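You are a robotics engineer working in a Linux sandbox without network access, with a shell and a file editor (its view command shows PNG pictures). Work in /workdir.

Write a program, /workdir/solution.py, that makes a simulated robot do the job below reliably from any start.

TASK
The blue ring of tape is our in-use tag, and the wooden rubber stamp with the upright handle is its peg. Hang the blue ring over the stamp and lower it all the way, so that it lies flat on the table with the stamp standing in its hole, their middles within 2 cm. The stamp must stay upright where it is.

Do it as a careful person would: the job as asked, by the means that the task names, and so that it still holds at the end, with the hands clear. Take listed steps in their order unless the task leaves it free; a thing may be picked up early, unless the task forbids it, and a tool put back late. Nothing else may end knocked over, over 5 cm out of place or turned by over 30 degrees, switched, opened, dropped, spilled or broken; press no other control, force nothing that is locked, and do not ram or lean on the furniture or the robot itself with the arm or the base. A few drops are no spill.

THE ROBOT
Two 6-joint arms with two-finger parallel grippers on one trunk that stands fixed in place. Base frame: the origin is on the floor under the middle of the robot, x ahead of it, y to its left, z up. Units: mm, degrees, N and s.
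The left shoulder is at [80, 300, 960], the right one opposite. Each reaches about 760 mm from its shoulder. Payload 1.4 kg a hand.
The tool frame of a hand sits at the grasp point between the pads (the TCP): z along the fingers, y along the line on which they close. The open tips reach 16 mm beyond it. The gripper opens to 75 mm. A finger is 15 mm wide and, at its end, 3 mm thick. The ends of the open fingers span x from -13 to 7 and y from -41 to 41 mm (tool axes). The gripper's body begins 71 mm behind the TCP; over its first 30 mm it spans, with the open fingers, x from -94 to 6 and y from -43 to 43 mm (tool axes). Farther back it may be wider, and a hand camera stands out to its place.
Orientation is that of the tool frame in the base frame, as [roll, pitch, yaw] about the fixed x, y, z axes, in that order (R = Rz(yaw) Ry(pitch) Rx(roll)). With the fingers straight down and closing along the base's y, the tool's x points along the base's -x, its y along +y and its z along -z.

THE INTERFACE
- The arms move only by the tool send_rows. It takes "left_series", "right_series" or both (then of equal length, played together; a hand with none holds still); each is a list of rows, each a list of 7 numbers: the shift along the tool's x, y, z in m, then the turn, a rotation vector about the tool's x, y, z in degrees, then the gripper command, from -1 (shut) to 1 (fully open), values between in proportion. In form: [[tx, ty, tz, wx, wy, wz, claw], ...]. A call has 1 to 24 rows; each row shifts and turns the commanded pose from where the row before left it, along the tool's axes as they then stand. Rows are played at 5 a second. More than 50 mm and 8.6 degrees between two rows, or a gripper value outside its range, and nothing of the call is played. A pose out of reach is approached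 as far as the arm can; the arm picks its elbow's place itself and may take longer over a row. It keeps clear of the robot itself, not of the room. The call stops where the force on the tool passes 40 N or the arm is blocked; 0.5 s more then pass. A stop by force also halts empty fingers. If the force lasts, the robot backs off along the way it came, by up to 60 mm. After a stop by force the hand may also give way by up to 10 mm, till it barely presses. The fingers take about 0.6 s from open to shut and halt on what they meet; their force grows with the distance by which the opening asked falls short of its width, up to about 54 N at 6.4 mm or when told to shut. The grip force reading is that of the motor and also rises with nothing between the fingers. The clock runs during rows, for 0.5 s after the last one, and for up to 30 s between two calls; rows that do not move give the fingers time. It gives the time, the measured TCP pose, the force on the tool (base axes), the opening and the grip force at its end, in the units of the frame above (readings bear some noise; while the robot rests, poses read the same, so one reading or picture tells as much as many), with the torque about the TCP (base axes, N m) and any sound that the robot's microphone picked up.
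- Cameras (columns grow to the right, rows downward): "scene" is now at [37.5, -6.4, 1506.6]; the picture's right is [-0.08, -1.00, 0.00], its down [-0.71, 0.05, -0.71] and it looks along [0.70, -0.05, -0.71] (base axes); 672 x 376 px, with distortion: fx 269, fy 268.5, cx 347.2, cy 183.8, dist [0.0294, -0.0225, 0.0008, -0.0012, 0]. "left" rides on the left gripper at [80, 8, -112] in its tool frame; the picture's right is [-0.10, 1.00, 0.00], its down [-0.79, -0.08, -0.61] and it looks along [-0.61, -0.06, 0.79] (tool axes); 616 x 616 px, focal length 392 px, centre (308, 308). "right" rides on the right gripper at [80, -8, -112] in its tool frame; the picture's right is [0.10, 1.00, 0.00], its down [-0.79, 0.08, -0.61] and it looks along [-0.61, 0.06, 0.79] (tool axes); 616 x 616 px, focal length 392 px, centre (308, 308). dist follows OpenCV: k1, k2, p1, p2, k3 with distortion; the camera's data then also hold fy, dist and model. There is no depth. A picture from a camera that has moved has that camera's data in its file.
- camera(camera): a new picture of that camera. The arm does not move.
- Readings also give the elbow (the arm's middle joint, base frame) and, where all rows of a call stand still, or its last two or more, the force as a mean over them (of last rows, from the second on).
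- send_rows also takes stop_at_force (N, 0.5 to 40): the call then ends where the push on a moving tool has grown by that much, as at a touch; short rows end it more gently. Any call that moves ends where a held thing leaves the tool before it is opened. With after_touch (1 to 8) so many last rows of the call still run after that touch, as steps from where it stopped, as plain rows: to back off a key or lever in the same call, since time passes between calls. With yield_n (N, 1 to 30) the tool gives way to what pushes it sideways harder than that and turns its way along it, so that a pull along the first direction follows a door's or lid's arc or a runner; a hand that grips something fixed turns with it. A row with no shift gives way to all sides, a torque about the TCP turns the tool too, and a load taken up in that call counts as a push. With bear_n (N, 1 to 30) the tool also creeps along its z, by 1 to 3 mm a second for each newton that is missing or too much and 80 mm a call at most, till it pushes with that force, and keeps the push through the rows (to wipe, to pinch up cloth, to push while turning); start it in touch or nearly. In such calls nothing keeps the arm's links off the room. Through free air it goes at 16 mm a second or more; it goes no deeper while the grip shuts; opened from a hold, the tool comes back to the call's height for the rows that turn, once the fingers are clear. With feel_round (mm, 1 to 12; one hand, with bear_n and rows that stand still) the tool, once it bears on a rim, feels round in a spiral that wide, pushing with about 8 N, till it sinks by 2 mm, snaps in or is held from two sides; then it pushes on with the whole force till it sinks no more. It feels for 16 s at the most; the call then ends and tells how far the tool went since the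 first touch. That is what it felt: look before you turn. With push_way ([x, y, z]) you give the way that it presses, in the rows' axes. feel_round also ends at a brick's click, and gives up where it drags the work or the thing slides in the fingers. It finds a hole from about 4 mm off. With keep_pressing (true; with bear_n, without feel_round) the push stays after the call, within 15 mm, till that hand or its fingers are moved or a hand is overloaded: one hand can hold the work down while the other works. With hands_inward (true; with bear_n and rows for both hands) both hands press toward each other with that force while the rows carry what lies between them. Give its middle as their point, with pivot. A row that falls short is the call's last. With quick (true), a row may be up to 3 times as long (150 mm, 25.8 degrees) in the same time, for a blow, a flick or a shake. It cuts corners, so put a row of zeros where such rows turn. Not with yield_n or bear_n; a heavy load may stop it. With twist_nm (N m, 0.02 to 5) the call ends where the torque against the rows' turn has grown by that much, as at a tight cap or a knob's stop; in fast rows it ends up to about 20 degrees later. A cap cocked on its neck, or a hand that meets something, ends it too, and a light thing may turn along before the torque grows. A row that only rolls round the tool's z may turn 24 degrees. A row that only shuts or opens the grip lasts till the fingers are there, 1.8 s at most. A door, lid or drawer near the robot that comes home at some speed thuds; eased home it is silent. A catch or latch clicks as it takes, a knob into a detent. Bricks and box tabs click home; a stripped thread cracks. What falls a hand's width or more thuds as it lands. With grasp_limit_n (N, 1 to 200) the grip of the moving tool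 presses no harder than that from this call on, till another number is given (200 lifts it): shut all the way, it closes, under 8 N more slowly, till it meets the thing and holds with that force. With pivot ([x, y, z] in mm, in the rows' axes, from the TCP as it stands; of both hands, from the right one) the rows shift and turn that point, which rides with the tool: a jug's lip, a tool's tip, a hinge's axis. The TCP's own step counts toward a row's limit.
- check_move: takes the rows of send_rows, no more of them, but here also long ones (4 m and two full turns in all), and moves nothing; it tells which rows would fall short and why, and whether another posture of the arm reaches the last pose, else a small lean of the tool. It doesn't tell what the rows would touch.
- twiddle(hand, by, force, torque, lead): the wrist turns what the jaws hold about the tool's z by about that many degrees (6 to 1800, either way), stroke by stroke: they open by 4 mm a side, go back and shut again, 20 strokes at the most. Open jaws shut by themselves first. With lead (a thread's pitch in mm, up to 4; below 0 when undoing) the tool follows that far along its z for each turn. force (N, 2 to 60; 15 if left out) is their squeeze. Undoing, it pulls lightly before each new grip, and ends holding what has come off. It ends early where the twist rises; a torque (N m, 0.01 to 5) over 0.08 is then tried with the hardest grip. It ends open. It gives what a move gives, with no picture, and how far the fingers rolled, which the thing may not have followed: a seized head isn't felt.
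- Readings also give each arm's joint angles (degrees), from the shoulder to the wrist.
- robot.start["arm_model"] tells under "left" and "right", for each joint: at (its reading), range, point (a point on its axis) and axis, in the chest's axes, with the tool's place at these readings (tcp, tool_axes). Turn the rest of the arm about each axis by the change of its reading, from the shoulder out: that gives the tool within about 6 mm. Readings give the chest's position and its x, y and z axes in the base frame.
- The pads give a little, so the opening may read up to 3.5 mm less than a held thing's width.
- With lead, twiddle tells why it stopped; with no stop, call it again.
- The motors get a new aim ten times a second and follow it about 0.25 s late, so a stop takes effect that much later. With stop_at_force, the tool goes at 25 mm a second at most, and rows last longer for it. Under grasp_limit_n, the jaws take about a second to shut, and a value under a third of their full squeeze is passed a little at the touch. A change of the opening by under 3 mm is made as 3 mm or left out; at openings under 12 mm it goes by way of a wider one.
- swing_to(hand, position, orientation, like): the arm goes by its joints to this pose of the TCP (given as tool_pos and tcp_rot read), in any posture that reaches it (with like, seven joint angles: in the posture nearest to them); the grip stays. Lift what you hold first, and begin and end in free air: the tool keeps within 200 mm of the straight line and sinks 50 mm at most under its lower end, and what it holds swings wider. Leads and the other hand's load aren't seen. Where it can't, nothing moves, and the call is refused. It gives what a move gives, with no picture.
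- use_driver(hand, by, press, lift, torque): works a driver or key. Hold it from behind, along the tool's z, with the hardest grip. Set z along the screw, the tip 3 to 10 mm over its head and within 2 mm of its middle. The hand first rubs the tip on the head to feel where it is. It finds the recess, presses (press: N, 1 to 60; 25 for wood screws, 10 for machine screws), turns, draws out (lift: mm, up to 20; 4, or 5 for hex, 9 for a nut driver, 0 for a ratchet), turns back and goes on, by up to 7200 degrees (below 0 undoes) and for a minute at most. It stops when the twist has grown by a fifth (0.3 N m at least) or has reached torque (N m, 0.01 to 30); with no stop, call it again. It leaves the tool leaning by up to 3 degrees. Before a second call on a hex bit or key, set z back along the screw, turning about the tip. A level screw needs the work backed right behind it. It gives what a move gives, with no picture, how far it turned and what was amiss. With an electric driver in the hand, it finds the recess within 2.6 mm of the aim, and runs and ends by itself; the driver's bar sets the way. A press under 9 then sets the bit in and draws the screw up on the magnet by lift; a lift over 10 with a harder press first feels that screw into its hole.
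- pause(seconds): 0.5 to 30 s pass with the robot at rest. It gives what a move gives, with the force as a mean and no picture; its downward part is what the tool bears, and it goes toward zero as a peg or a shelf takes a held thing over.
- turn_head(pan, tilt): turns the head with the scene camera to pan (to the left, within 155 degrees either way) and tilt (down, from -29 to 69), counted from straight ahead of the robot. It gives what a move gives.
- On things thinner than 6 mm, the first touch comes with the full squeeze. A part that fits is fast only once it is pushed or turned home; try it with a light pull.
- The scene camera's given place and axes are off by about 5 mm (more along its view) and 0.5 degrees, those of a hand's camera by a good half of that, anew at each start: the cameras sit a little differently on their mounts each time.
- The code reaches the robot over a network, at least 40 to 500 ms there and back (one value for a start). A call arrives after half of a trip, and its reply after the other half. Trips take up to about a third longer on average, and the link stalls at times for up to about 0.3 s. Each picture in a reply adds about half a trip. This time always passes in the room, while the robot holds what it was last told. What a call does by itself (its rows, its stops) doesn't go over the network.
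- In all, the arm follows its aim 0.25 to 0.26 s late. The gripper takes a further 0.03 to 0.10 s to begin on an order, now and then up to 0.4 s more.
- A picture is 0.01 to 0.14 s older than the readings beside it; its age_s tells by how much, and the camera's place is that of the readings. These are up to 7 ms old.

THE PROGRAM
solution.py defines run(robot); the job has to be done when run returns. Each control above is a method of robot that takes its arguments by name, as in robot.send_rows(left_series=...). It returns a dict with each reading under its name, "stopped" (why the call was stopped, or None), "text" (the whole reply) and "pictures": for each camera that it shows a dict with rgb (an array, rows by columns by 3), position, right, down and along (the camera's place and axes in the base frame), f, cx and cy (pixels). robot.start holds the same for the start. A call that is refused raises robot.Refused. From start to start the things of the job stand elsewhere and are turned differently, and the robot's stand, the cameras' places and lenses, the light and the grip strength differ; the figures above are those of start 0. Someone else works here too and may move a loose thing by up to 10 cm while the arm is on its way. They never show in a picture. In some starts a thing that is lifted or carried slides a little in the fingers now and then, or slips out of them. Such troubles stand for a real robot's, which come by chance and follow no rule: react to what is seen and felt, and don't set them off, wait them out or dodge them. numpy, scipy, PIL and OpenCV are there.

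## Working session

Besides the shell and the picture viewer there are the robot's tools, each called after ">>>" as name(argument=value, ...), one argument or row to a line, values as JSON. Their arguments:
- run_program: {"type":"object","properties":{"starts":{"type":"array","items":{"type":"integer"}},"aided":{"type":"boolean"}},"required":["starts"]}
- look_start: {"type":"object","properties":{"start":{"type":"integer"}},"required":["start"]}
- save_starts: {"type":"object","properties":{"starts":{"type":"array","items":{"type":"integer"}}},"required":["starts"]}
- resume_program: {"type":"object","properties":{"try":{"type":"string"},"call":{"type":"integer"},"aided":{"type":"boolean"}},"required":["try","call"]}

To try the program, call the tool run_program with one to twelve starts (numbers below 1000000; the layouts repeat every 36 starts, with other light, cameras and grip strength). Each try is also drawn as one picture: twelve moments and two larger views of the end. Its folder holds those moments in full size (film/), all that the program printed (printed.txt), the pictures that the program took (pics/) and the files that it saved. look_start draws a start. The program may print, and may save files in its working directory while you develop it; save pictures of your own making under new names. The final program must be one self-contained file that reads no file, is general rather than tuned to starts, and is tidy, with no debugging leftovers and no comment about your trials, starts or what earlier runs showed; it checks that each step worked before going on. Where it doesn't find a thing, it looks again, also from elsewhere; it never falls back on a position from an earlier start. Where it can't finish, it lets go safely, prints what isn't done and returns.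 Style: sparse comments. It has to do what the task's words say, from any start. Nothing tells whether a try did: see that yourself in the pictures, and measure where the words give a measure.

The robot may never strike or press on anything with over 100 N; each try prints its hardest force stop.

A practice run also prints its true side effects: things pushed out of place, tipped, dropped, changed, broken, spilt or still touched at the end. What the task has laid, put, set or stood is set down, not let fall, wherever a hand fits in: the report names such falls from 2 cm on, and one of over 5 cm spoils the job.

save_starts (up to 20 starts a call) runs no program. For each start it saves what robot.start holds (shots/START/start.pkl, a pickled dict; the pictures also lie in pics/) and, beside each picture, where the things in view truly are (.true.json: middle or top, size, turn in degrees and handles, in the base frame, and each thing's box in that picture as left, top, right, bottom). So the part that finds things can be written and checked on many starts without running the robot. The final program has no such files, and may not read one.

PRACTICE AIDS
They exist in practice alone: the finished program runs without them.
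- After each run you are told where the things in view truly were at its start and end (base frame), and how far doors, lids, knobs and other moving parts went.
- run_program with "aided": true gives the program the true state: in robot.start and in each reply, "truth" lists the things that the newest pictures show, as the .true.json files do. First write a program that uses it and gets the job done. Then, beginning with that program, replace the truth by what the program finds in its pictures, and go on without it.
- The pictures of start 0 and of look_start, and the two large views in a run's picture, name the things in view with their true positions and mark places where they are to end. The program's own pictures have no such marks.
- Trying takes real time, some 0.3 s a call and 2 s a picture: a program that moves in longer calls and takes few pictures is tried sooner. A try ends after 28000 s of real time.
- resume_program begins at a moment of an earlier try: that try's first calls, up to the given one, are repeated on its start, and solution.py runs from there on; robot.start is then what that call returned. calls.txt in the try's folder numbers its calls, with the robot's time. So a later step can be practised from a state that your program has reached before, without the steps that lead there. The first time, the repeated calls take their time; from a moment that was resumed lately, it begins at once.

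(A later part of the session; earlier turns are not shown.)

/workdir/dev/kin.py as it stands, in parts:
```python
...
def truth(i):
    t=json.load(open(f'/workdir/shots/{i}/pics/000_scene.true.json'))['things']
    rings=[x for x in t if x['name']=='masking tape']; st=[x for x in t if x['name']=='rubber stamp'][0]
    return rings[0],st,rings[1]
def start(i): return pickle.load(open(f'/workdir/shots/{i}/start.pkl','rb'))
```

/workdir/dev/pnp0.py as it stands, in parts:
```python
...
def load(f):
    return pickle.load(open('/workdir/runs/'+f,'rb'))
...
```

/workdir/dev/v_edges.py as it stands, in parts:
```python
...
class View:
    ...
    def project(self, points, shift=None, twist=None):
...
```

```bash
cd /workdir/dev; cat scene1.py; cat kin.py; cat reach.py; cat mont.py
```

```text
from v_edges import *
from kin import start, truth
import time
np.set_printoptions(precision=2,suppress=True,linewidth=200)
TABLE=900.
HANDLE=np.array([(8,21),(6.9,39.7),(13,56),(15.5,66),(12,75),(3,78),(0,78)])
CORNERS = np.array([(-1, -1), (1, -1), (1, 1), (-1, 1)])
def paint(view,pos,axes):
    def slab(x,y,*zs): return np.array([(*(c*[x,y]),z) for c in CORNERS for z in zs])
    a=np.linspace(0,2*np.pi,12,endpoint=False)
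    def drum(*prof): return np.array([(r*np.cos(t),r*np.sin(t),z) for r,z in prof for t in a])
    parts=[(slab(47,31,0),(160,120,85)),(slab(37,21,0),(130,95,68)),(slab(30,14,0,3),(105,45,38)),(slab(31,15,3,21),(165,128,82)),(slab(31,15,21),(205,163,110))]
    if ((view.pos-pos)@axes)[1]<-15:
        parts+=[(np.array([(x*27,-15,12+6*z) for x,z in CORNERS]),(185,178,162)),(np.array([(x*23,-15,12+2*z) for x,z in CORNERS]),(120,115,105))]
    parts+=[(drum(*HANDLE[:2]),(140,98,55)),(drum(*HANDLE[1:3]),(160,118,70)),(drum(*HANDLE[2:5]),(195,152,100)),(drum(HANDLE[4]),(222,180,125))]
    uvs=[view.project(p@axes.T+pos) for p,_ in parts]
    lo=np.floor(np.vstack(uvs).min(0)).astype(int)-1; size=np.ceil(np.vstack(uvs).max(0)).astype(int)+2-lo
    canvas=np.zeros((size[1]*4,size[0]*4,4),np.uint8)
    for uv,(_,c) in zip(uvs,parts):
        cv2.fillConvexPoly(canvas,cv2.convexHull(np.round((uv-lo+.5)*4-.5).astype(np.int32)),(*c,255))
    im=cv2.GaussianBlur(cv2.resize(canvas,tuple(size),interpolation=cv2.INTER_AREA).astype(np.float32),(0,0),0.7)
    return im[...,:3]*255/np.maximum(im[...,3:],1),(im[...,3]>200).astype(np.uint8),lo
MIX=np.array([[.4,.45,.15],[1.2,0,-1.2]],np.float32)
def feat(rgb): return np.log(rgb+20)@MIX.T
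def on_plane(view,uv,z):
    xy=cv2.undistortPoints(np.array(uv,float).reshape(-1,1,2),np.array([[view.focal[0],0,view.centre[0]],[0,view.focal[1],view.centre[1]],[0,0,1]]),view.dist)[:,0]
    d=np.c_[xy,np.ones(len(xy))]@view.axes
    return view.pos+d*((z-view.pos[2])/d[:,2:])
def spot(view,centre,radius,yaws):
    F=feat(view.smooth); out=[]
    for dx in np.arange(-radius,radius+1,120):
      for dy in np.arange(-radius,radius+1,120):
        pos=np.array([centre[0]+dx,centre[1]+dy,TABLE])
        if np.hypot(dx,dy)>radius+1: continue
        c=view.project(pos)
        if (c<0).any() or (c>F.shape[1::-1]).any(): continue
        w=np.abs(view.project(pos+65*np.c_[CORNERS,np.zeros(4)])-c).max(0).astype(int)+1
        best=(-1,)
        for yaw in yaws:
            t,m,lo=paint(view,pos,turn([0,0,yaw]))
            a=np.maximum(lo-w,0); b=lo+w+m.shape[::-1]
            win=F[a[1]:b[1],a[0]:b[0]]
            if win.shape[0]<m.shape[0] or win.shape[1]<m.shape[1]: continue
            s=np.nan_to_num(cv2.matchTemplate(win,feat(t),cv2.TM_CCOEFF_NORMED,mask=m),nan=0,posinf=0,neginf=0)
            _,v,_,at=cv2.minMaxLoc(s)
            if v>best[0]: best=(v,on_plane(view,c+a+at-lo,TABLE)[0],yaw)
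        if best[0]>0: out.append(best)
    return sorted(out,key=lambda b:-b[0])
if __name__=='__main__':
  for i in range(36):
    v=View(start(i)['pictures']['scene']); r,s,c=truth(i); t0=time.time()
    o=spot(v,r['centre'],480,range(0,360,20))
    good=[b for b in o if np.linalg.norm(b[1][:2]-s['centre'][:2])<30]; bad=[b for b in o if np.linalg.norm(b[1][:2]-s['centre'][:2])>=30]
    print(i,good and (round(good[0][0],2),good[0][1][:2]-s['centre'][:2],good[0][2]),'bad',round(bad[0][0],2),bad[0][1][:2].round(),round(time.time()-t0,1))
import numpy as np, pickle, json
from scipy.spatial.transform import Rotation as Rot
from scipy.optimize import least_squares
def rot(a,deg):
    a=np.asarray(a,float); return Rot.from_rotvec(a/np.linalg.norm(a)*np.radians(deg)).as_matrix()
J=[0,1,3,4,5,6]
class Arm:
    def __init__(s,start,side):
        m=start['arm_model'][side]; s.side=side
        s.q0=np.array(m['at'])[J]; s.rng=np.array(m['range'])[J]
        c=np.array(start['chest position'])
        s.pt=np.array(m['point'])[J]+c; s.ax=np.array(m['axis'])[J]; s.ax/=np.linalg.norm(s.ax,axis=1)[:,None]
        s.tcp=np.array(m['tcp'])+c; s.R0=np.array(m['tool_axes']).T
        s.K=[np.array([[0,-a[2],a[1]],[a[2],0,-a[0]],[-a[1],a[0],0]]) for a in s.ax]
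    def fk(s,q):
        R=np.eye(3); t=np.zeros(3); P=[];A=[]
        for i in range(6):
            P.append(R@s.pt[i]+t); A.append(R@s.ax[i])
            d=np.radians(q[i]-s.q0[i]); Ri=np.eye(3)+np.sin(d)*s.K[i]+(1-np.cos(d))*s.K[i]@s.K[i]
            t=t+R@(s.pt[i]-Ri@s.pt[i]); R=R@Ri
        return R@s.tcp+t,R@s.R0,np.array(P),np.array(A)
    def ik(s,p,R,q=None):
        q=np.array(s.q0 if q is None else q,float)
        lo=s.rng[:,0].copy(); lo[2]=14
        for it in range(60):
            pp,RR,P,A=s.fk(q)
            e=np.r_[p-pp,200*Rot.from_matrix(R@RR.T).as_rotvec()]
            if np.linalg.norm(e)<0.05: break
            Jm=np.vstack([np.cross(A,pp-P).T,200*A.T])
            dq=np.degrees(Jm.T@np.linalg.solve(Jm@Jm.T+100*np.eye(6),e))
            dq*=min(1,20/np.abs(dq).max())
            q=np.clip(q+dq,lo,s.rng[:,1])
        return q,np.linalg.norm(e)
def toolR(psi,th):
    return rot([0,0,1],psi)@rot([0,1,0],-th)@np.diag([-1.,1,-1])
def truth(i):
    t=json.load(open(f'/workdir/shots/{i}/pics/000_scene.true.json'))['things']
    rings=[x for x in t if x['name']=='masking tape']; st=[x for x in t if x['name']=='rubber stamp'][0]
    return rings[0],st,rings[1]
def start(i): return pickle.load(open(f'/workdir/shots/{i}/start.pkl','rb'))
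from kin import *
s=start(0); a=Arm(s,'right')
# max radial distance of the ring centre for heading offset, pitch, height
for z in (922,1010):
  print('z',z)
  for th in (0,15,25,30,35,40,45,50,60):
    row=[]
    for dpsi in (0,20,30,40,50,60,75,90):
        R=toolR(dpsi,th); best=None; q=None
        for d in range(350,760,5):
            p=np.array([60+d,-300,z])+47*R[:,1]
            q,e=a.ik(p,R,q)
            if e<0.5 and q[2]>14+18: best=(d,q.round())
            elif best: break
        row.append(best)
    print(th,[b and b[0] for b in row], row[4] and row[4][1])
import sys,pickle,cv2,numpy as np
d=sys.argv[1]; out=sys.argv[2]; I=[]
for n in sys.argv[3:]:
    im=pickle.load(open(f'{d}/{n}.pkl','rb'))['pic']['rgb'][...,::-1] if not n.endswith('png') else cv2.imread(f'{d}/{n}')
    if im.shape[0]==616: im=im[::-1,::-1]
    else: im=cv2.copyMakeBorder(im[:,28:644],120,120,0,0,0)
    im=np.ascontiguousarray(im); cv2.putText(im,n,(5,600),0,0.6,(0,0,255),2); I.append(im)
while len(I)%3: I.append(I[0]*0)
cv2.imwrite(out,np.vstack([np.hstack(I[i:i+3]) for i in range(0,len(I),3)]))
```

```bash
cd /workdir/dev; python3 -c "
from kin import *
import json
for i in range(36):
    r,s,c=truth(i); st=start(i)
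    print(i,'ring',r['centre'][:2],'stamp',s['centre'][:2],s['yaw'],'cream',c['centre'][:2],'head',st['head pan, tilt'], 'L',st['left_tool_pos'],'R',st['right_tool_pos'])
print(json.dumps(start(0)['arm_model']))
print([k for k in start(0)])
t=json.load(open('/workdir/shots/0/pics/000_scene.true.json'));print(t)
"; cat ../runs/005_start0/printed.txt | cut -c1-260 | head -80
```

```text
0 ring [572.0, -164.0] stamp [576.0, -1.0] -90.0 cream [600.0, 260.0] head [-4.4, 45.0] L [306.2, 297.9, 885.4] R [306.2, -302.6, 884.7]
1 ring [518.0, -222.0] stamp [458.0, -18.0] -90.0 cream [550.0, 160.0] head [-7.5, 49.8] L [304.0, 246.1, 886.1] R [300.5, -246.2, 884.2]
2 ring [510.0, -158.0] stamp [422.0, 22.0] -90.0 cream [550.0, 260.0] head [-12.1, 58.2] L [298.6, 246.3, 884.8] R [300.0, -246.2, 884.3]
3 ring [489.0, -107.0] stamp [469.0, 95.0] -90.0 cream [600.0, 160.0] head [12.7, 62.5] L [306.3, 301.7, 885.3] R [307.0, -300.0, 884.6]
4 ring [605.0, -122.0] stamp [466.0, 27.0] -90.0 cream [600.0, 210.0] head [14.1, 48.8] L [306.9, 298.1, 884.3] R [308.5, -298.1, 884.5]
5 ring [543.0, -193.0] stamp [539.0, -46.0] -90.0 cream [600.0, 210.0] head [-14.4, 53.0] L [306.8, 300.5, 885.6] R [308.5, -302.3, 884.8]
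6 ring [649.0, -82.0] stamp [616.0, 70.0] -90.0 cream [750.0, 260.0] head [-18.8, 53.4] L [397.2, 299.9, 886.5] R [397.9, -301.7, 884.6]
7 ring [601.0, -73.0] stamp [611.0, 49.0] -90.0 cream [600.0, 210.0] head [-7.5, 57.5] L [305.9, 302.0, 885.4] R [308.4, -300.4, 885.0]
8 ring [655.0, -156.0] stamp [526.0, 45.0] -90.0 cream [650.0, 210.0] head [-19.3, 55.1] L [398.0, 303.8, 889.0] R [397.8, -300.4, 884.8]
9 ring [579.0, -86.0] stamp [589.0, 41.0] -90.0 cream [650.0, 210.0] head [-7.1, 47.9] L [396.6, 300.0, 885.9] R [396.6, -300.8, 885.1]
10 ring [604.0, -150.0] stamp [537.0, 11.0] -90.0 cream [600.0, 210.0] head [-26.2, 48.7] L [302.7, 300.0, 886.6] R [305.2, -298.6, 884.1]
11 ring [626.0, -174.0] stamp [638.0, 24.0] -90.0 cream [650.0, 210.0] head [-15.7, 49.9] L [398.7, 303.7, 886.2] R [394.4, -300.2, 885.3]
12 ring [575.0, -117.0] stamp [551.0, 56.0] -90.0 cream [600.0, 210.0] head [5.2, 40.2] L [306.7, 301.8, 885.0] R [305.0, -302.4, 884.3]
13 ring [658.0, -206.0] stamp [572.0, -32.0] -90.0 cream [650.0, 160.0] head [-3.8, 34.5] L [394.1, 299.6, 892.0] R [397.3, -301.1, 885.6]
14 ring [624.0, -150.0] stamp [493.0, 104.0] -90.0 cream [600.0, 260.0] head [-14.2, 45.3] L [305.7, 300.5, 884.4] R [306.4, -299.1, 884.4]
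15 ring [630.0, -140.0] stamp [521.0, 22.0] -90.0 cream [650.0, 210.0] head [-12.2, 43.3] L [398.1, 300.7, 886.8] R [399.5, -299.6, 885.9]
16 ring [533.0, -90.0] stamp [600.0, 112.0] -90.0 cream [600.0, 260.0] head [-10.2, 52.5] L [307.0, 300.5, 885.6] R [306.5, -298.0, 884.5]
17 ring [634.0, -189.0] stamp [627.0, -51.0] -90.0 cream [650.0, 210.0] head [-13.3, 56.7] L [396.7, 300.3, 885.7] R [397.4, -300.1, 884.6]
18 ring [443.0, -229.0] stamp [459.0, -99.0] -90.0 cream [550.0, 160.0] head [-5.8, 56.3] L [300.6, 246.1, 885.0] R [298.7, -246.4, 884.5]
19 ring [435.0, -214.0] stamp [518.0, 9.0] -90.0 cream [550.0, 160.0] head [-10.7, 51.6] L [295.3, 246.8, 886.2] R [299.7, -243.9, 884.5]
20 ring [598.0, -187.0] stamp [541.0, -3.0] -90.0 cream [650.0, 210.0] head [-23.9, 47.7] L [398.9, 299.7, 887.1] R [397.7, -297.6, 885.3]
21 ring [495.0, 438.0] stamp [409.0, 539.0] -45.0 cream [276.0, 643.0] head [41.0, 36.4] L [238.2, 461.0, 1034.0] R [397.3, -298.2, 884.1]
22 ring [619.0, -197.0] stamp [524.0, -3.0] -90.0 cream [650.0, 210.0] head [-35.3, 51.1] L [395.4, 300.1, 887.4] R [398.5, -300.2, 886.1]
23 ring [623.0, -64.0] stamp [581.0, 78.0] -90.0 cream [650.0, 210.0] head [20.1, 57.1] L [400.2, 296.7, 889.6] R [397.7, -297.3, 885.5]
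24 ring [579.0, -148.0] stamp [543.0, 44.0] -90.0 cream [600.0, 210.0] head [-11.4, 42.6] L [306.4, 299.7, 884.9] R [303.8, -302.1, 884.2]
25 ring [594.0, -118.0] stamp [630.0, 0.0] -90.0 cream [650.0, 160.0] head [-3.2, 43.3] L [397.2, 300.0, 885.7] R [397.5, -300.4, 884.7]
26 ring [563.0, -155.0] stamp [410.0, 153.0] -90.0 cream [550.0, 260.0] head [-16.3, 42.3] L [300.6, 244.4, 885.0] R [299.0, -245.2, 884.4]
27 ring [574.0, -182.0] stamp [544.0, 35.0] -90.0 cream [600.0, 210.0] head [-21.4, 60.4] L [307.6, 297.4, 885.2] R [305.5, -302.8, 884.4]
28 ring [540.0, -189.0] stamp [583.0, 17.0] -90.0 cream [600.0, 210.0] head [-22.9, 51.8] L [305.0, 302.5, 884.9] R [308.4, -300.5, 885.2]
29 ring [564.0, -215.0] stamp [456.0, 115.0] -90.0 cream [600.0, 210.0] head [-18.8, 57.1] L [306.6, 302.3, 884.9] R [305.9, -300.0, 884.3]
30 ring [482.0, -18.0] stamp [560.0, 96.0] -90.0 cream [600.0, 260.0] head [13.2, 47.6] L [307.4, 301.0, 884.7] R [308.7, -301.6, 885.2]
31 ring [535.0, -191.0] stamp [556.0, 49.0] -90.0 cream [600.0, 210.0] head [6.6, 51.4] L [306.2, 303.0, 884.8] R [306.1, -300.3, 884.4]
32 ring [577.0, -60.0] stamp [640.0, 132.0] -90.0 cream [650.0, 260.0] head [15.7, 37.9] L [398.5, 303.0, 884.5] R [396.1, -302.1, 884.6]
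33 ring [479.0, -74.0] stamp [556.0, 48.0] -90.0 cream [600.0, 210.0] head [-10.4, 49.2] L [305.3, 298.0, 887.5] R [305.6, -299.9, 884.3]
34 ring [426.0, -100.0] stamp [471.0, 23.0] -90.0 cream [550.0, 210.0] head [-23.0, 63.3] L [299.8, 245.3, 884.9] R [300.3, -245.8, 884.4]
35 ring [511.0, -81.0] stamp [584.0, 38.0] -90.0 cream [600.0, 210.0] head [-21.8, 57.8] L [306.3, 299.1, 885.7] R [307.5, -298.1, 884.8]
{"left": {"at": [0.29, 7.81, 0.0, 118.24, 53.73, 89.69, -0.21], "range": [[-148.0, 173.0], [-88.0, 118.0], [0.0, 0.0], [2.0, 175.0], [-88.0, 88.0], [2.0, 178.0], [-118.0, 118.0]], "point": [[60.0, 300.0, -40.9], [80.0, 299.9, 0.0], [80.0, 299.9, 0.0], [115.9, 299.7, 261.6], [349.3, 298.5, 165.9], [389.0, 298.3, 92.0], [349.7, 298.3, 56.6]], "axis": [[0.0, 0.0, -1.0], [0.0051, 1.0, 0.0], [0.0, 0.0, 0.0], [0.0051, 1.0, 0.0], [0.0051, 1.0, 0.0], [1.0, -0.0051, 0.0038], [-0.0038, 0.0055, 1.0]], "slides": [false, false, false, false, false, false, false], "tcp": [306.2, 298.0, -74.6], "tool_axes": [[-1.0, 0.0087, -0.0038], [0.0088, 0.9999, -0.0055], [0.0038, -0.0055, -1.0]]}, "right": {"at": [-0.31, 7.92, 0.0, 118.31, 53.57, 90.36, -0.22], "range": [[-148.0, 173.0], [-88.0, 118.0], [0.0, 0.0], [2.0, 175.0], [-88.0, 88.0], [2.0, 178.0], [-118.0, 118.0]], "point": [[60.0, -300.0, -40.9], [80.0, -300.1, 0.0], [80.0, -300.1, 0.0], [116.4, -300.3, 261.5], [349.5, -301.5, 165.1], [389.2, -301.8, 91.2], [349.8, -301.8, 55.8]], "axis": [[0.0, 0.0, 1.0], [0.0054, 1.0, 0.0], [0.0, 0.0, 0.0], [0.0054, 1.0, 0.0], [0.0054, 1.0, 0.0], [-1.0, 0.0054, -0.0034], [0.0034, -0.0063, -1.0]], "slides": [false, false, false, false, false, false, false], "tcp": [306.3, -302.5, -75.4], "tool_axes": [[-1.0, 0.0016, -0.0034], [0.0016, 1.0, -0.0063], [0.0034, -0.0063, -1.0]]}}
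['stopped', 'text', 'time_s', 'left_tool_pos', 'left_tcp_rot', 'left_force', 'left_ft_torque', 'left_opening', 'left_gripper_force', 'left_joint angles', 'left_elbow', 'right_tool_pos', 'right_tcp_rot', 'right_force', 'right_ft_torque', 'right_opening', 'right_gripper_force', 'right_joint angles', 'right_elbow', 'chest position', 'chest axes', 'head pan, tilt', 'pictures', 'arm_model']
{'time_s': 0.0, 'things': [{'name': 'masking tape', 'centre': [572.0, -164.0, 912.0], 'size': [112.0, 112.0, 25.0], 'yaw': 85.0, 'tilt': 0, 'foot_top_z': [900.0, 925.0], 'box': [366, 179, 404, 212]}, {'name': 'work table', 'top': [820.0, 350.0, 900.0], 'size': [2100.0, 820.0], 'yaw': -90.0}, {'name': 'rubber stamp', 'centre': [576.0, -1.0, 939.0], 'size': [62.0, 31.0, 78.0], 'yaw': -90.0, 'tilt': 0, 'foot_top_z': [900.0, 978.0], 'box': [319, 178, 341, 203]}, {'name': 'masking tape', 'centre': [600.0, 260.0, 912.0], 'size': [112.0, 112.0, 25.0], 'yaw': -90.0, 'tilt': 0, 'foot_top_z': [900.0, 925.0], 'box': [220, 179, 262, 214]}]}
right t 1.6 cmd [ 306. -300. 1010.] err [-1.3 -1.7 -3.3] rot [ 0.   0.7 -0. ] F [-2.2, -0.9, -3.2] open 75.0 0.2 q [-0.1, 4.3, 0.0, 94.2, 82.1, 90.4, 0.0] pics []
left t 3.3 cmd [ 306.  300. 1010.] err [ 0.  -2.1 -3.6] rot [0.  0.7 0. ] F [-1.1, -0.3, -2.7] open 75.0 0.2 q [0.3, 4.5, 0.0, 94.0, 81.9, 89.7, -0.2] pics []
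left t 5.7 cmd [ 400.  200. 1020.] err [-0.4  2.7 -0.9] rot [0.3 0.6 0.6] F [5.5, -0.3, 3.0] open 75.0 0.1 q [11.6, -1.8, 0.0, 100.9, 49.7, 74.6, -23.5] pics []
left t 8.0 cmd [ 538.4   12.7 1000. ] err [-1.3  2.1  4.1] rot [-0.5 -0.4 -0.2] F [-8.1, 6.5, -3.4] open 75.0 0.1 q [32.8, 33.7, 0.0, 64.4, 37.0, 98.7, 9.1] pics []
left t 9.8 cmd [ 561.9   13.1 1005. ] err [-6.7 -1.4  3.9] rot [-1.4 -2.4  5. ] F [-2.3, 0.6, -0.1] open 75.0 0.0 q [29.1, 58.0, 0.0, 15.6, 69.1, 83.9, -9.0] pics []
left t 11.7 cmd [558.9  46.  990. ] err [-8.4 -0.7 -9.5] rot [-0.7 -1.   5.2] F [11.9, -3.3, 4.2] open 75.0 0.0 q [21.2, 39.5, 0.0, 59.1, 44.3, 60.7, -33.8] pics []
left t 14.2 cmd [ 550.   14. 1010.] err [-5.4  6.3  0.5] rot [-3.4 -3.8 -0.6] F [-2.8, 2.0, 0.0] open 75.0 0.1 q [29.6, 55.7, 0.0, 18.7, 70.7, 88.6, -0.3] pics []
left t 16.0 cmd [ 556.7   22.  1000. ] err [ -6.9   3.4 -12.4] rot [-2.1 -2.6 -0.1] F [9.3, -5.5, 1.5] open 75.0 0.0 q [24.8, 30.5, 0.0, 77.4, 21.6, 70.3, -16.3] pics []
left t 18.3 cmd [ 400.  130. 1020.] err [ -3.3   3.7 -19. ] rot [-2.7 -3.3 -0.2] F [4.8, -2.3, 2.4] open 75.0 0.0 q [18.2, -2.0, 0.0, 108.7, 36.9, 63.2, -33.7] pics []
left t 19.5 cmd [400.  60. 990.] err [ -6.6   6.8 -16.1] rot [-2.1 -3.2  0.1] F [-1.1, 1.3, -0.6] open 75.0 0.1 q [27.1, 7.2, 0.0, 104.5, 34.9, 61.3, -39.8] pics []
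right t 21.7 cmd [ 420. -220. 1020.] err [ 0.9 -2.8 -0.9] rot [ 0.   0.5 -0.6] F [3.8, 0.2, 3.1] open 75.0 0.1 q [10.2, -4.5, 0.0, 106.1, 39.2, 84.0, -7.0] pics []
right t 23.5 cmd [ 549.  -124.2  971. ] err [-2.  -4.   2.3] rot [-0.1  0.1 -0.6] F [-9.4, -3.4, -2.9] open 47.0 0.1 q [17.5, 24.4, 0.0, 85.0, 26.3, 81.6, -8.6] pics []
right t 24.4 cmd [ 550.6 -120.9  969.2] err [-3.3 -2.9  1.4] rot [-0.2  0.2 -0.2] F [-4.7, -2.1, -0.6] open 47.0 0.0 q [17.9, 25.0, 0.0, 84.7, 26.2, 81.7, -8.6] pics []
right t 25.2 cmd [ 552.  -121.2  969.5] err [-2.5 -2.3  1.8] rot [-0.1  0.1 -0.1] F [-4.5, -1.9, -1.5] open 47.0 0.1 q [17.9, 25.4, 0.0, 84.1, 26.2, 81.6, -8.6] pics []
(np.float64(0.9311740890688259), np.float64(0.17126339483284198)) [ 4.9 -2.5 -1.3] [-0.9 -0.2  1.3]
tcp err [ 3.4 -0.4 -2. ]
right t 26.6 cmd [ 548.6 -120.9  946.5] err [ 0.4 -0.7  6.2] rot [ 0.2 -0.5  0. ] F [1.4, -0.5, 3.3] open 47.0 0.1 q [18.0, 25.4, 0.0, 88.9, 20.4, 81.7, -7.0] pics []
right t 27.4 cmd [ 545.9 -122.6  942.7] err [ 0.6 -0.9  2.4] rot [ 0.  -0.1 -0.1] F [1.5, 0.5, 2.1] open 47.0 0.0 q [17.9, 25.4, 0.0, 90.5, 19.4, 81.7, -7.0] pics []
right t 28.3 cmd [ 545.2 -122.8  945. ] err [ 1.1 -1.  -0.3] rot [ 0.1 -0.  -0. ] F [1.0, 0.5, -0.5] open 47.0 0.1 q [17.8, 25.4, 0.0, 90.6, 19.4, 81.7, -7.0] pics []
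right t 29.1 cmd [ 544.7 -122.8  947.6] err [ 1.1 -0.9 -3.1] rot [ 0.1  0.1 -0. ] F [2.4, 0.6, -1.0] open 47.0 0.1 q [17.8, 25.3, 0.0, 90.6, 19.5, 81.7, -7.0] pics []
right t 30.8 cmd [ 544.7 -122.8  925.6] err [ 0.6 -0.7  7. ] rot [ 0.3 -0.6  0. ] F [1.0, 0.1, 1.8] open 47.0 0.0 q [17.9, 25.4, 0.0, 93.6, 15.7, 81.7, -7.0] pics []
right t 31.6 cmd [ 544.9 -123.1  917.9] err [ 0.3 -0.4  7.8] rot [ 0.3 -0.6 -0.1] F [0.3, 0.3, 3.2] open 47.0 0.1 q [17.9, 25.8, 0.0, 94.7, 14.2, 81.7, -7.0] pics []
right t 32.5 cmd [ 545.3 -123.3  915.8] err [ 0.3 -0.5  7.8] rot [ 0.3 -0.6 -0.1] F [0.0, 0.4, 2.1] open 47.0 0.1 q [17.8, 26.0, 0.0, 94.9, 13.8, 81.7, -7.0] pics []
    down ring [572.0, -164.0, 912.0] 0 [900.0, 925.0] stamp [576.0, -1.0, 939.0] -90.0 0
right t 35.5 cmd [ 545.3 -123.3  915.8] err [ 1.  -0.5  5.8] rot [ 0.2 -0.8 -0. ] F [-3.4, -1.1, 0.4] open 19.2 26.1 q [17.9, 26.2, 0.0, 95.1, 13.2, 81.8, -7.0] pics []
    shut ring [571.0, -164.0, 913.0] 0 [900.0, 925.0] stamp [576.0, -1.0, 939.0] -90.0 0
right t 37.2 cmd [ 545.3 -123.3  955.8] err [ -6.2  -2.2 -18.7] rot [-0.8  2.6 -0.1] F [-4.0, -1.7, -4.6] open 19.2 26.3 q [17.9, 26.0, 0.0, 89.9, 22.2, 81.8, -6.9] pics []
    lift ring [563.0, -166.0, 926.0] 4 [908.0, 943.0] stamp [576.0, -1.0, 939.0] -90.0 0
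right t 39.2 cmd [ 515.3 -123.3 1010.8] err [ -2.1  -3.  -15.7] rot [-0.5  2.4  0.1] F [0.5, -1.3, -3.3] open 19.0 26.1 q [18.9, 18.6, 0.0, 87.1, 31.9, 82.1, -6.2] pics []
    lift ring [538.0, -166.0, 984.0] 3 [968.0, 1001.0] stamp [576.0, -1.0, 939.0] -90.0 0
left t 40.9 cmd [ 440.  170. 1020.] err [ -6.1   3.9 -25.6] rot [-2.3 -2.6 -0.5] F [0.3, -1.3, -1.8] open 75.0 0.1 q [8.9, 4.5, 0.0, 103.4, 39.4, 56.8, -41.9] pics []
right t 43.3 cmd [ 533.3   23.2 1014.7] err [-2.2 -4.2 -1. ] rot [-0.3  0.6 -0.7] F [0.1, -0.6, -0.1] open 19.0 26.1 q [29.7, 43.8, 0.0, 44.2, 51.4, 69.8, -20.1] pics []
    over ring [572.0, -4.0, 1002.0] 2 [987.0, 1017.0] stamp [576.0, -1.0, 939.0] -90.0 0
time_s: 43.3
left_tool_pos: [434.0, 174.0, 994.6]
left_tcp_rot: [178.5, 45.3, 118.5]
left_force: [-0.5, -1.0, -2.5]
left_ft_torque: [0.01, -0.03, 0.04]
left_opening: 75.0
left_gripper_force: 0.2
left_joint angles: [8.9, 4.5, 0.0, 103.3, 39.4, 56.8, -41.9]
left_elbow: [99.9, 294.0, 1223.0]
right_tool_pos: [531.1, 19.0, 1013.7]
right_tcp_rot: [178.2, 44.6, -123.3]
right_force: [0.1, -0.6, -0.1]
right_ft_torque: [0.02, 0.06, -0.06]
right_opening: 19.0
right_gripper_force: 26.1
right_joint angles: [29.7, 43.8, 0.0, 44.2, 51.4, 69.8, -20.1]
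right_elbow: [236.1, -198.9, 1151.0]
right joints allow a turn about the tool's z of: [140.0, -100.0]
chest position: [0.0, 0.2, 959.9]
chest axes: [[1.0, 0.0, 0.0], [0.0, 1.0, 0.0], [0.0, 0.0, 1.0]]
head pan, tilt: [-4.4, 45.0]
right t 44.1 cmd [ 537.3   26.2 1017.2] err [-2.5 -4.  -2.5] rot [-0.4  0.7 -0.7] F [-6.7, -5.1, -5.4] open 19.0 26.4 q [29.8, 46.2, 0.0, 39.6, 53.6, 69.8, -20.1] pics []
    92 ring [576.0, -1.0, 1003.0] 2 [989.0, 1018.0] stamp [576.0, -1.0, 939.0] -90.0 0
right t 45.8 cmd [537.3  26.2 996.7] err [ -1.9  -3.5 -16.5] rot [-1.3  2.2 -0.7] F [7.0, 3.4, 1.9] open 19.0 26.3 q [29.9, 46.0, 0.0, 47.3, 48.0, 69.8, -20.1] pics []
    70 ring [576.0, -1.0, 967.0] 4 [950.0, 984.0] stamp [576.0, -1.0, 939.0] -90.0 0
right t 47.0 cmd [537.3  26.2 992.2] err [ -2.3  -3.3 -14.7] rot [-1.2  2.  -0.6] F [14.0, 6.6, 1.9] open 19.0 25.8 q [29.9, 45.3, 0.0, 49.2, 46.4, 69.8, -20.1] pics []
    50 ring [576.0, -1.0, 964.0] 3 [948.0, 980.0] stamp [576.0, -1.0, 939.0] -90.0 0
right t 48.5 cmd [537.3  26.2 978.7] err [ -2.6  -3.4 -17.1] rot [-1.3  2.2 -0.7] F [8.2, 4.6, 1.5] open 19.0 25.7 q [29.9, 44.8, 0.0, 53.5, 42.8, 69.8, -20.1] pics []
    38 ring [576.0, -1.0, 948.0] 4 [931.0, 965.0] stamp [576.0, -1.0, 939.0] -90.0 0
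right t 49.8 cmd [537.3  26.2 971.2] err [ -3.   -3.5 -15.3] rot [-1.3  2.1 -0.7] F [8.1, 4.6, 0.8] open 19.0 26.0 q [29.9, 44.4, 0.0, 55.8, 40.9, 69.8, -20.1] pics []
    28 ring [575.0, -1.0, 942.0] 4 [926.0, 959.0] stamp [576.0, -1.0, 939.0] -90.0 0
right t 51.0 cmd [538.3  26.2 969.7] err [ -3.5  -3.6 -14.2] rot [-1.2  2.1 -0.7] F [2.6, 0.5, -1.6] open 19.0 25.9 q [29.9, 44.4, 0.0, 55.8, 40.8, 69.8, -20.1] pics []
    28 ring [576.0, -1.0, 942.0] 3 [926.0, 959.0] stamp [576.0, -1.0, 939.0] -90.0 0
right t 52.2 cmd [538.3  26.2 960.2] err [ -3.5  -3.2 -15. ] rot [-1.2  2.1 -0.7] F [4.1, 0.8, -0.8] open 19.0 25.9 q [29.9, 44.4, 0.0, 58.2, 38.5, 69.8, -20.1] pics []
    20 ring [576.0, -1.0, 932.0] 4 [916.0, 949.0] stamp [576.0, -1.0, 939.0] -90.0 0
right t 53.6 cmd [538.3  26.2 952.7] err [ -3.2  -4.5 -15.5] rot [-1.3  2.2 -0.7] F [-0.3, 0.0, -1.4] open 19.0 25.9 q [29.8, 44.3, 0.0, 60.0, 36.9, 69.8, -20.1] pics []
    12 ring [575.0, -1.0, 924.0] 4 [907.0, 941.0] stamp [576.0, -1.0, 939.0] -90.0 0
right t 54.9 cmd [539.3  26.2 947.2] err [ -2.9  -2.9 -10.9] rot [-1.   1.7 -0.6] F [3.0, 1.6, -0.1] open 19.0 26.3 q [29.8, 44.3, 0.0, 60.4, 35.9, 69.8, -20.2] pics []
    6 ring [577.0, 0.0, 924.0] 3 [908.0, 940.0] stamp [576.0, -1.0, 939.0] -90.0 0
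right t 56.1 cmd [538.3  25.2 937.7] err [ -1.   -2.  -10.8] rot [-0.9  1.3 -0.6] F [5.6, 2.8, 2.5] open 19.0 26.1 q [29.8, 44.2, 0.0, 63.0, 33.0, 69.8, -20.3] pics []
    2 ring [578.0, 0.0, 915.0] 2 [899.0, 930.0] stamp [576.0, -1.0, 939.0] -90.0 0
right t 57.4 cmd [536.3  24.2 935.2] err [ 0.2 -1.1 -8.8] rot [-0.6  0.8 -0.6] F [8.8, 5.4, 0.3] open 19.0 25.9 q [29.8, 43.5, 0.0, 64.4, 31.7, 69.7, -20.3] pics []
    0 ring [578.0, 0.0, 914.0] 2 [900.0, 929.0] stamp [576.0, -1.0, 939.0] -90.0 0
right t 60.1 cmd [536.3  24.2 935.2] err [ 0.3 -1.5 -9.1] rot [-0.6  0.9 -0.6] F [-0.8, 0.0, -0.9] open 30.1 0.1 q [29.8, 43.6, 0.0, 64.4, 31.7, 69.8, -20.3] pics []
    open ring [577.0, 0.0, 912.0] 0 [900.0, 925.0] stamp [577.0, -1.0, 939.0] -90.0 1
right t 62.1 cmd [536.3  24.2 970.2] err [  0.1  -0.6 -10.1] rot [-0.4  0.8 -0.3] F [-2.4, -0.9, -2.5] open 30.1 0.1 q [29.8, 43.4, 0.0, 57.2, 39.0, 69.5, -20.4] pics []
    up ring [577.0, 0.0, 912.0] 0 [900.0, 925.0] stamp [576.0, -1.0, 939.0] -90.0 0
```

View /workdir/start0/pics/000_scene.png

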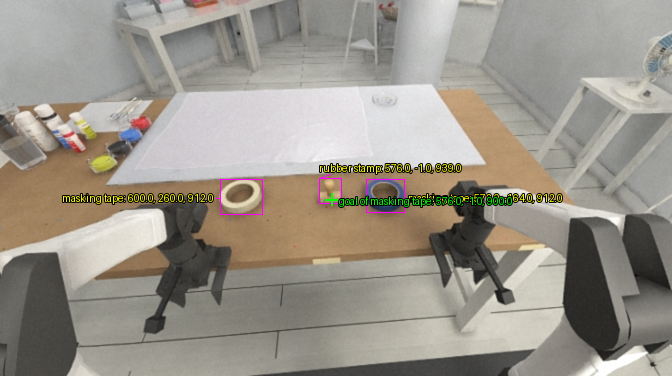

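View /workdir/runs/005_start0/film.png

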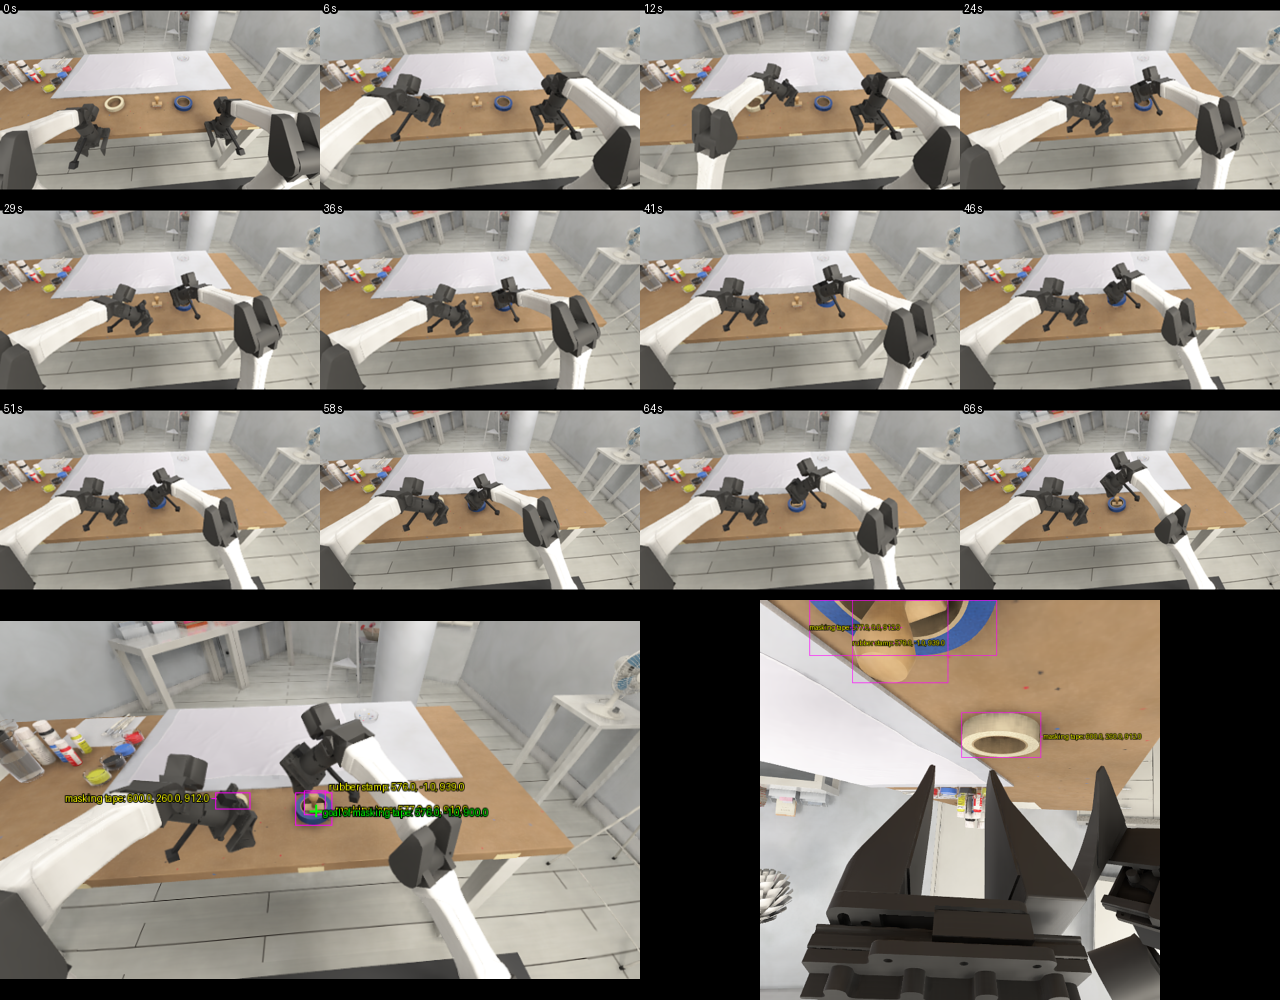

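```bash
cd /workdir/dev; python3 mont.py ../runs/005_start0 ../view/a.png pre_right down_right lift_right z92_right z38_right z0_right
```

```text
(no output)
```

View /workdir/view/a.png

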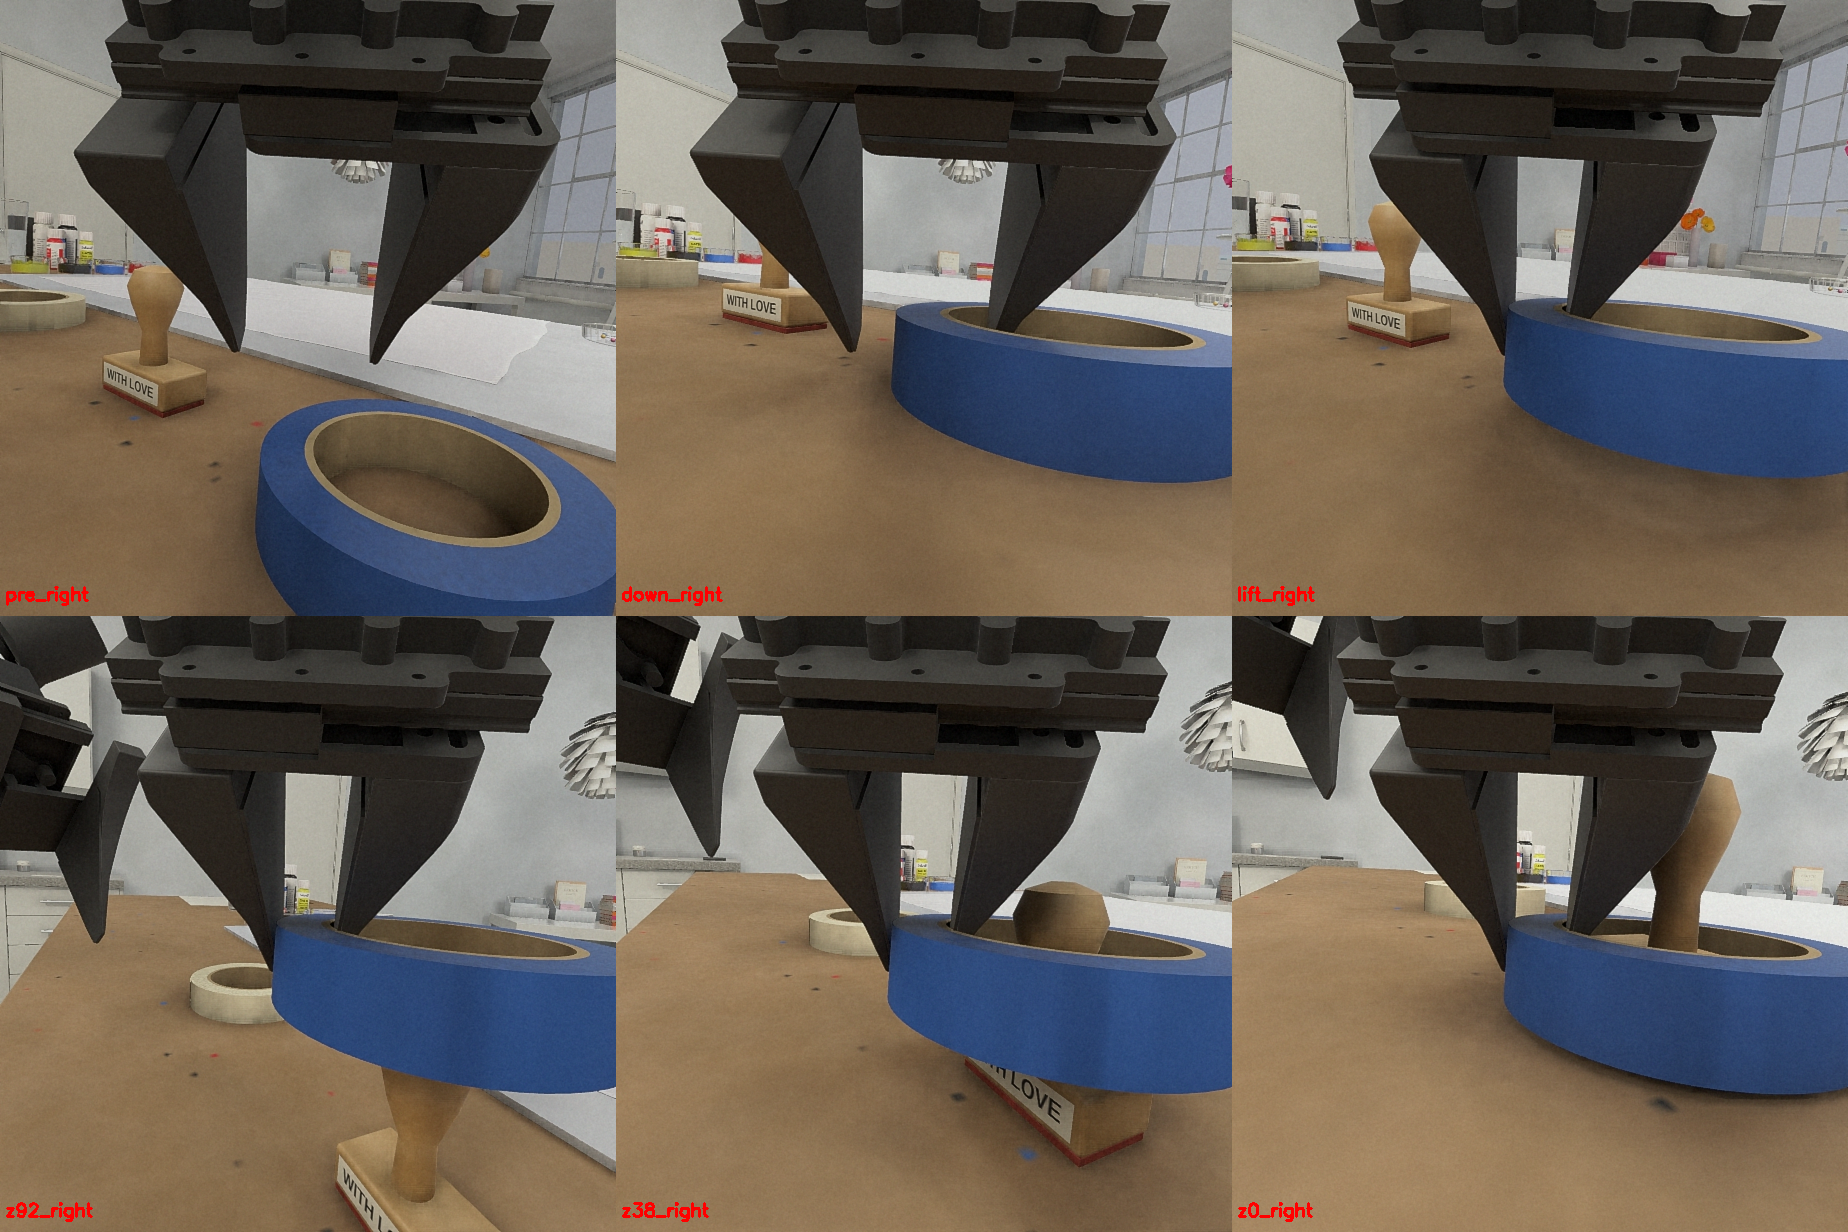

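```bash
cd /workdir/dev; python3 mont.py ../runs/005_start0 ../view/a.png z28_left z0_left open_left
```

```text
(no output)
```

View /workdir/view/a.png

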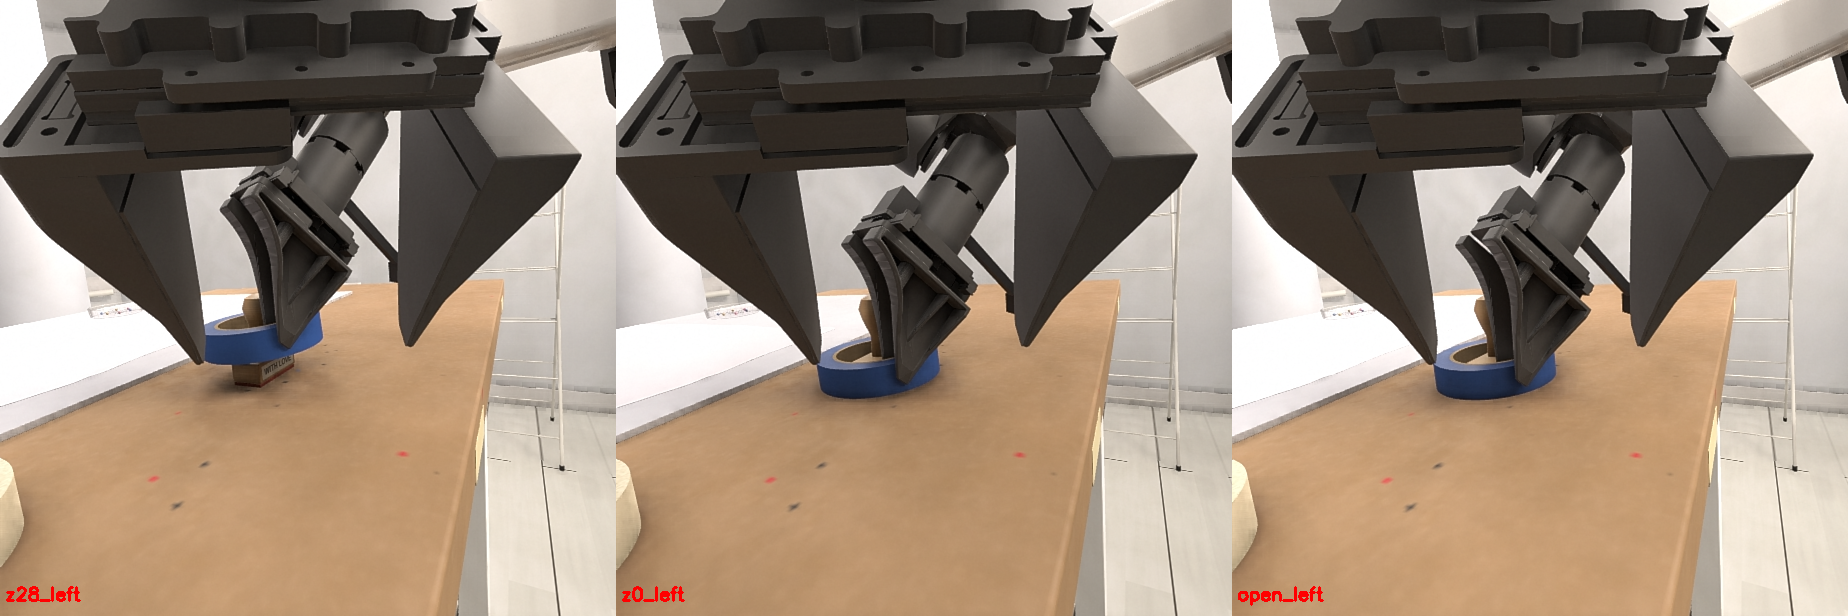

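```bash
cd /workdir/dev; cat > fing.py <<'E'
from v_edges import *
import pickle
FINGER=np.array([(7,0,17),(7,4,17),(-13,0,12),(8,28,-50),(8,30,-72),(8,0,-72),(-60,0,-50)],float)
I=[]
for n,k in (('pre_right','right'),('z0_right','right'),('z0_left','left')):
    d=pickle.load(open(f'/workdir/runs/005_start0/{n}.pkl','rb')); v=View(d['pic'])
    R=Rotation.from_euler('xyz',d[k+'_tcp_rot'],degrees=True).as_matrix(); p=np.array(d[k+'_tool_pos']); o=d[k+'_opening']
    im=np.ascontiguousarray(v.rgb[...,::-1].astype(np.uint8)); im=(255*(im/255.)**.6).astype(np.uint8)
    for s in(-1,1):
        uv=v.project(((FINGER+[0,o/2,0])*[1,s,1])@R.T+p)
        cv2.polylines(im,[cv2.convexHull(uv.round().astype(np.int32))],True,(0,0,255))
        for q in uv: cv2.circle(im,tuple(q.round().astype(int)),2,(0,255,0),-1)
    I.append(im[::-1,::-1])
cv2.imwrite('/workdir/view/a.png',np.hstack(I))
E
python3 fing.py
```

```text
(no output)
```

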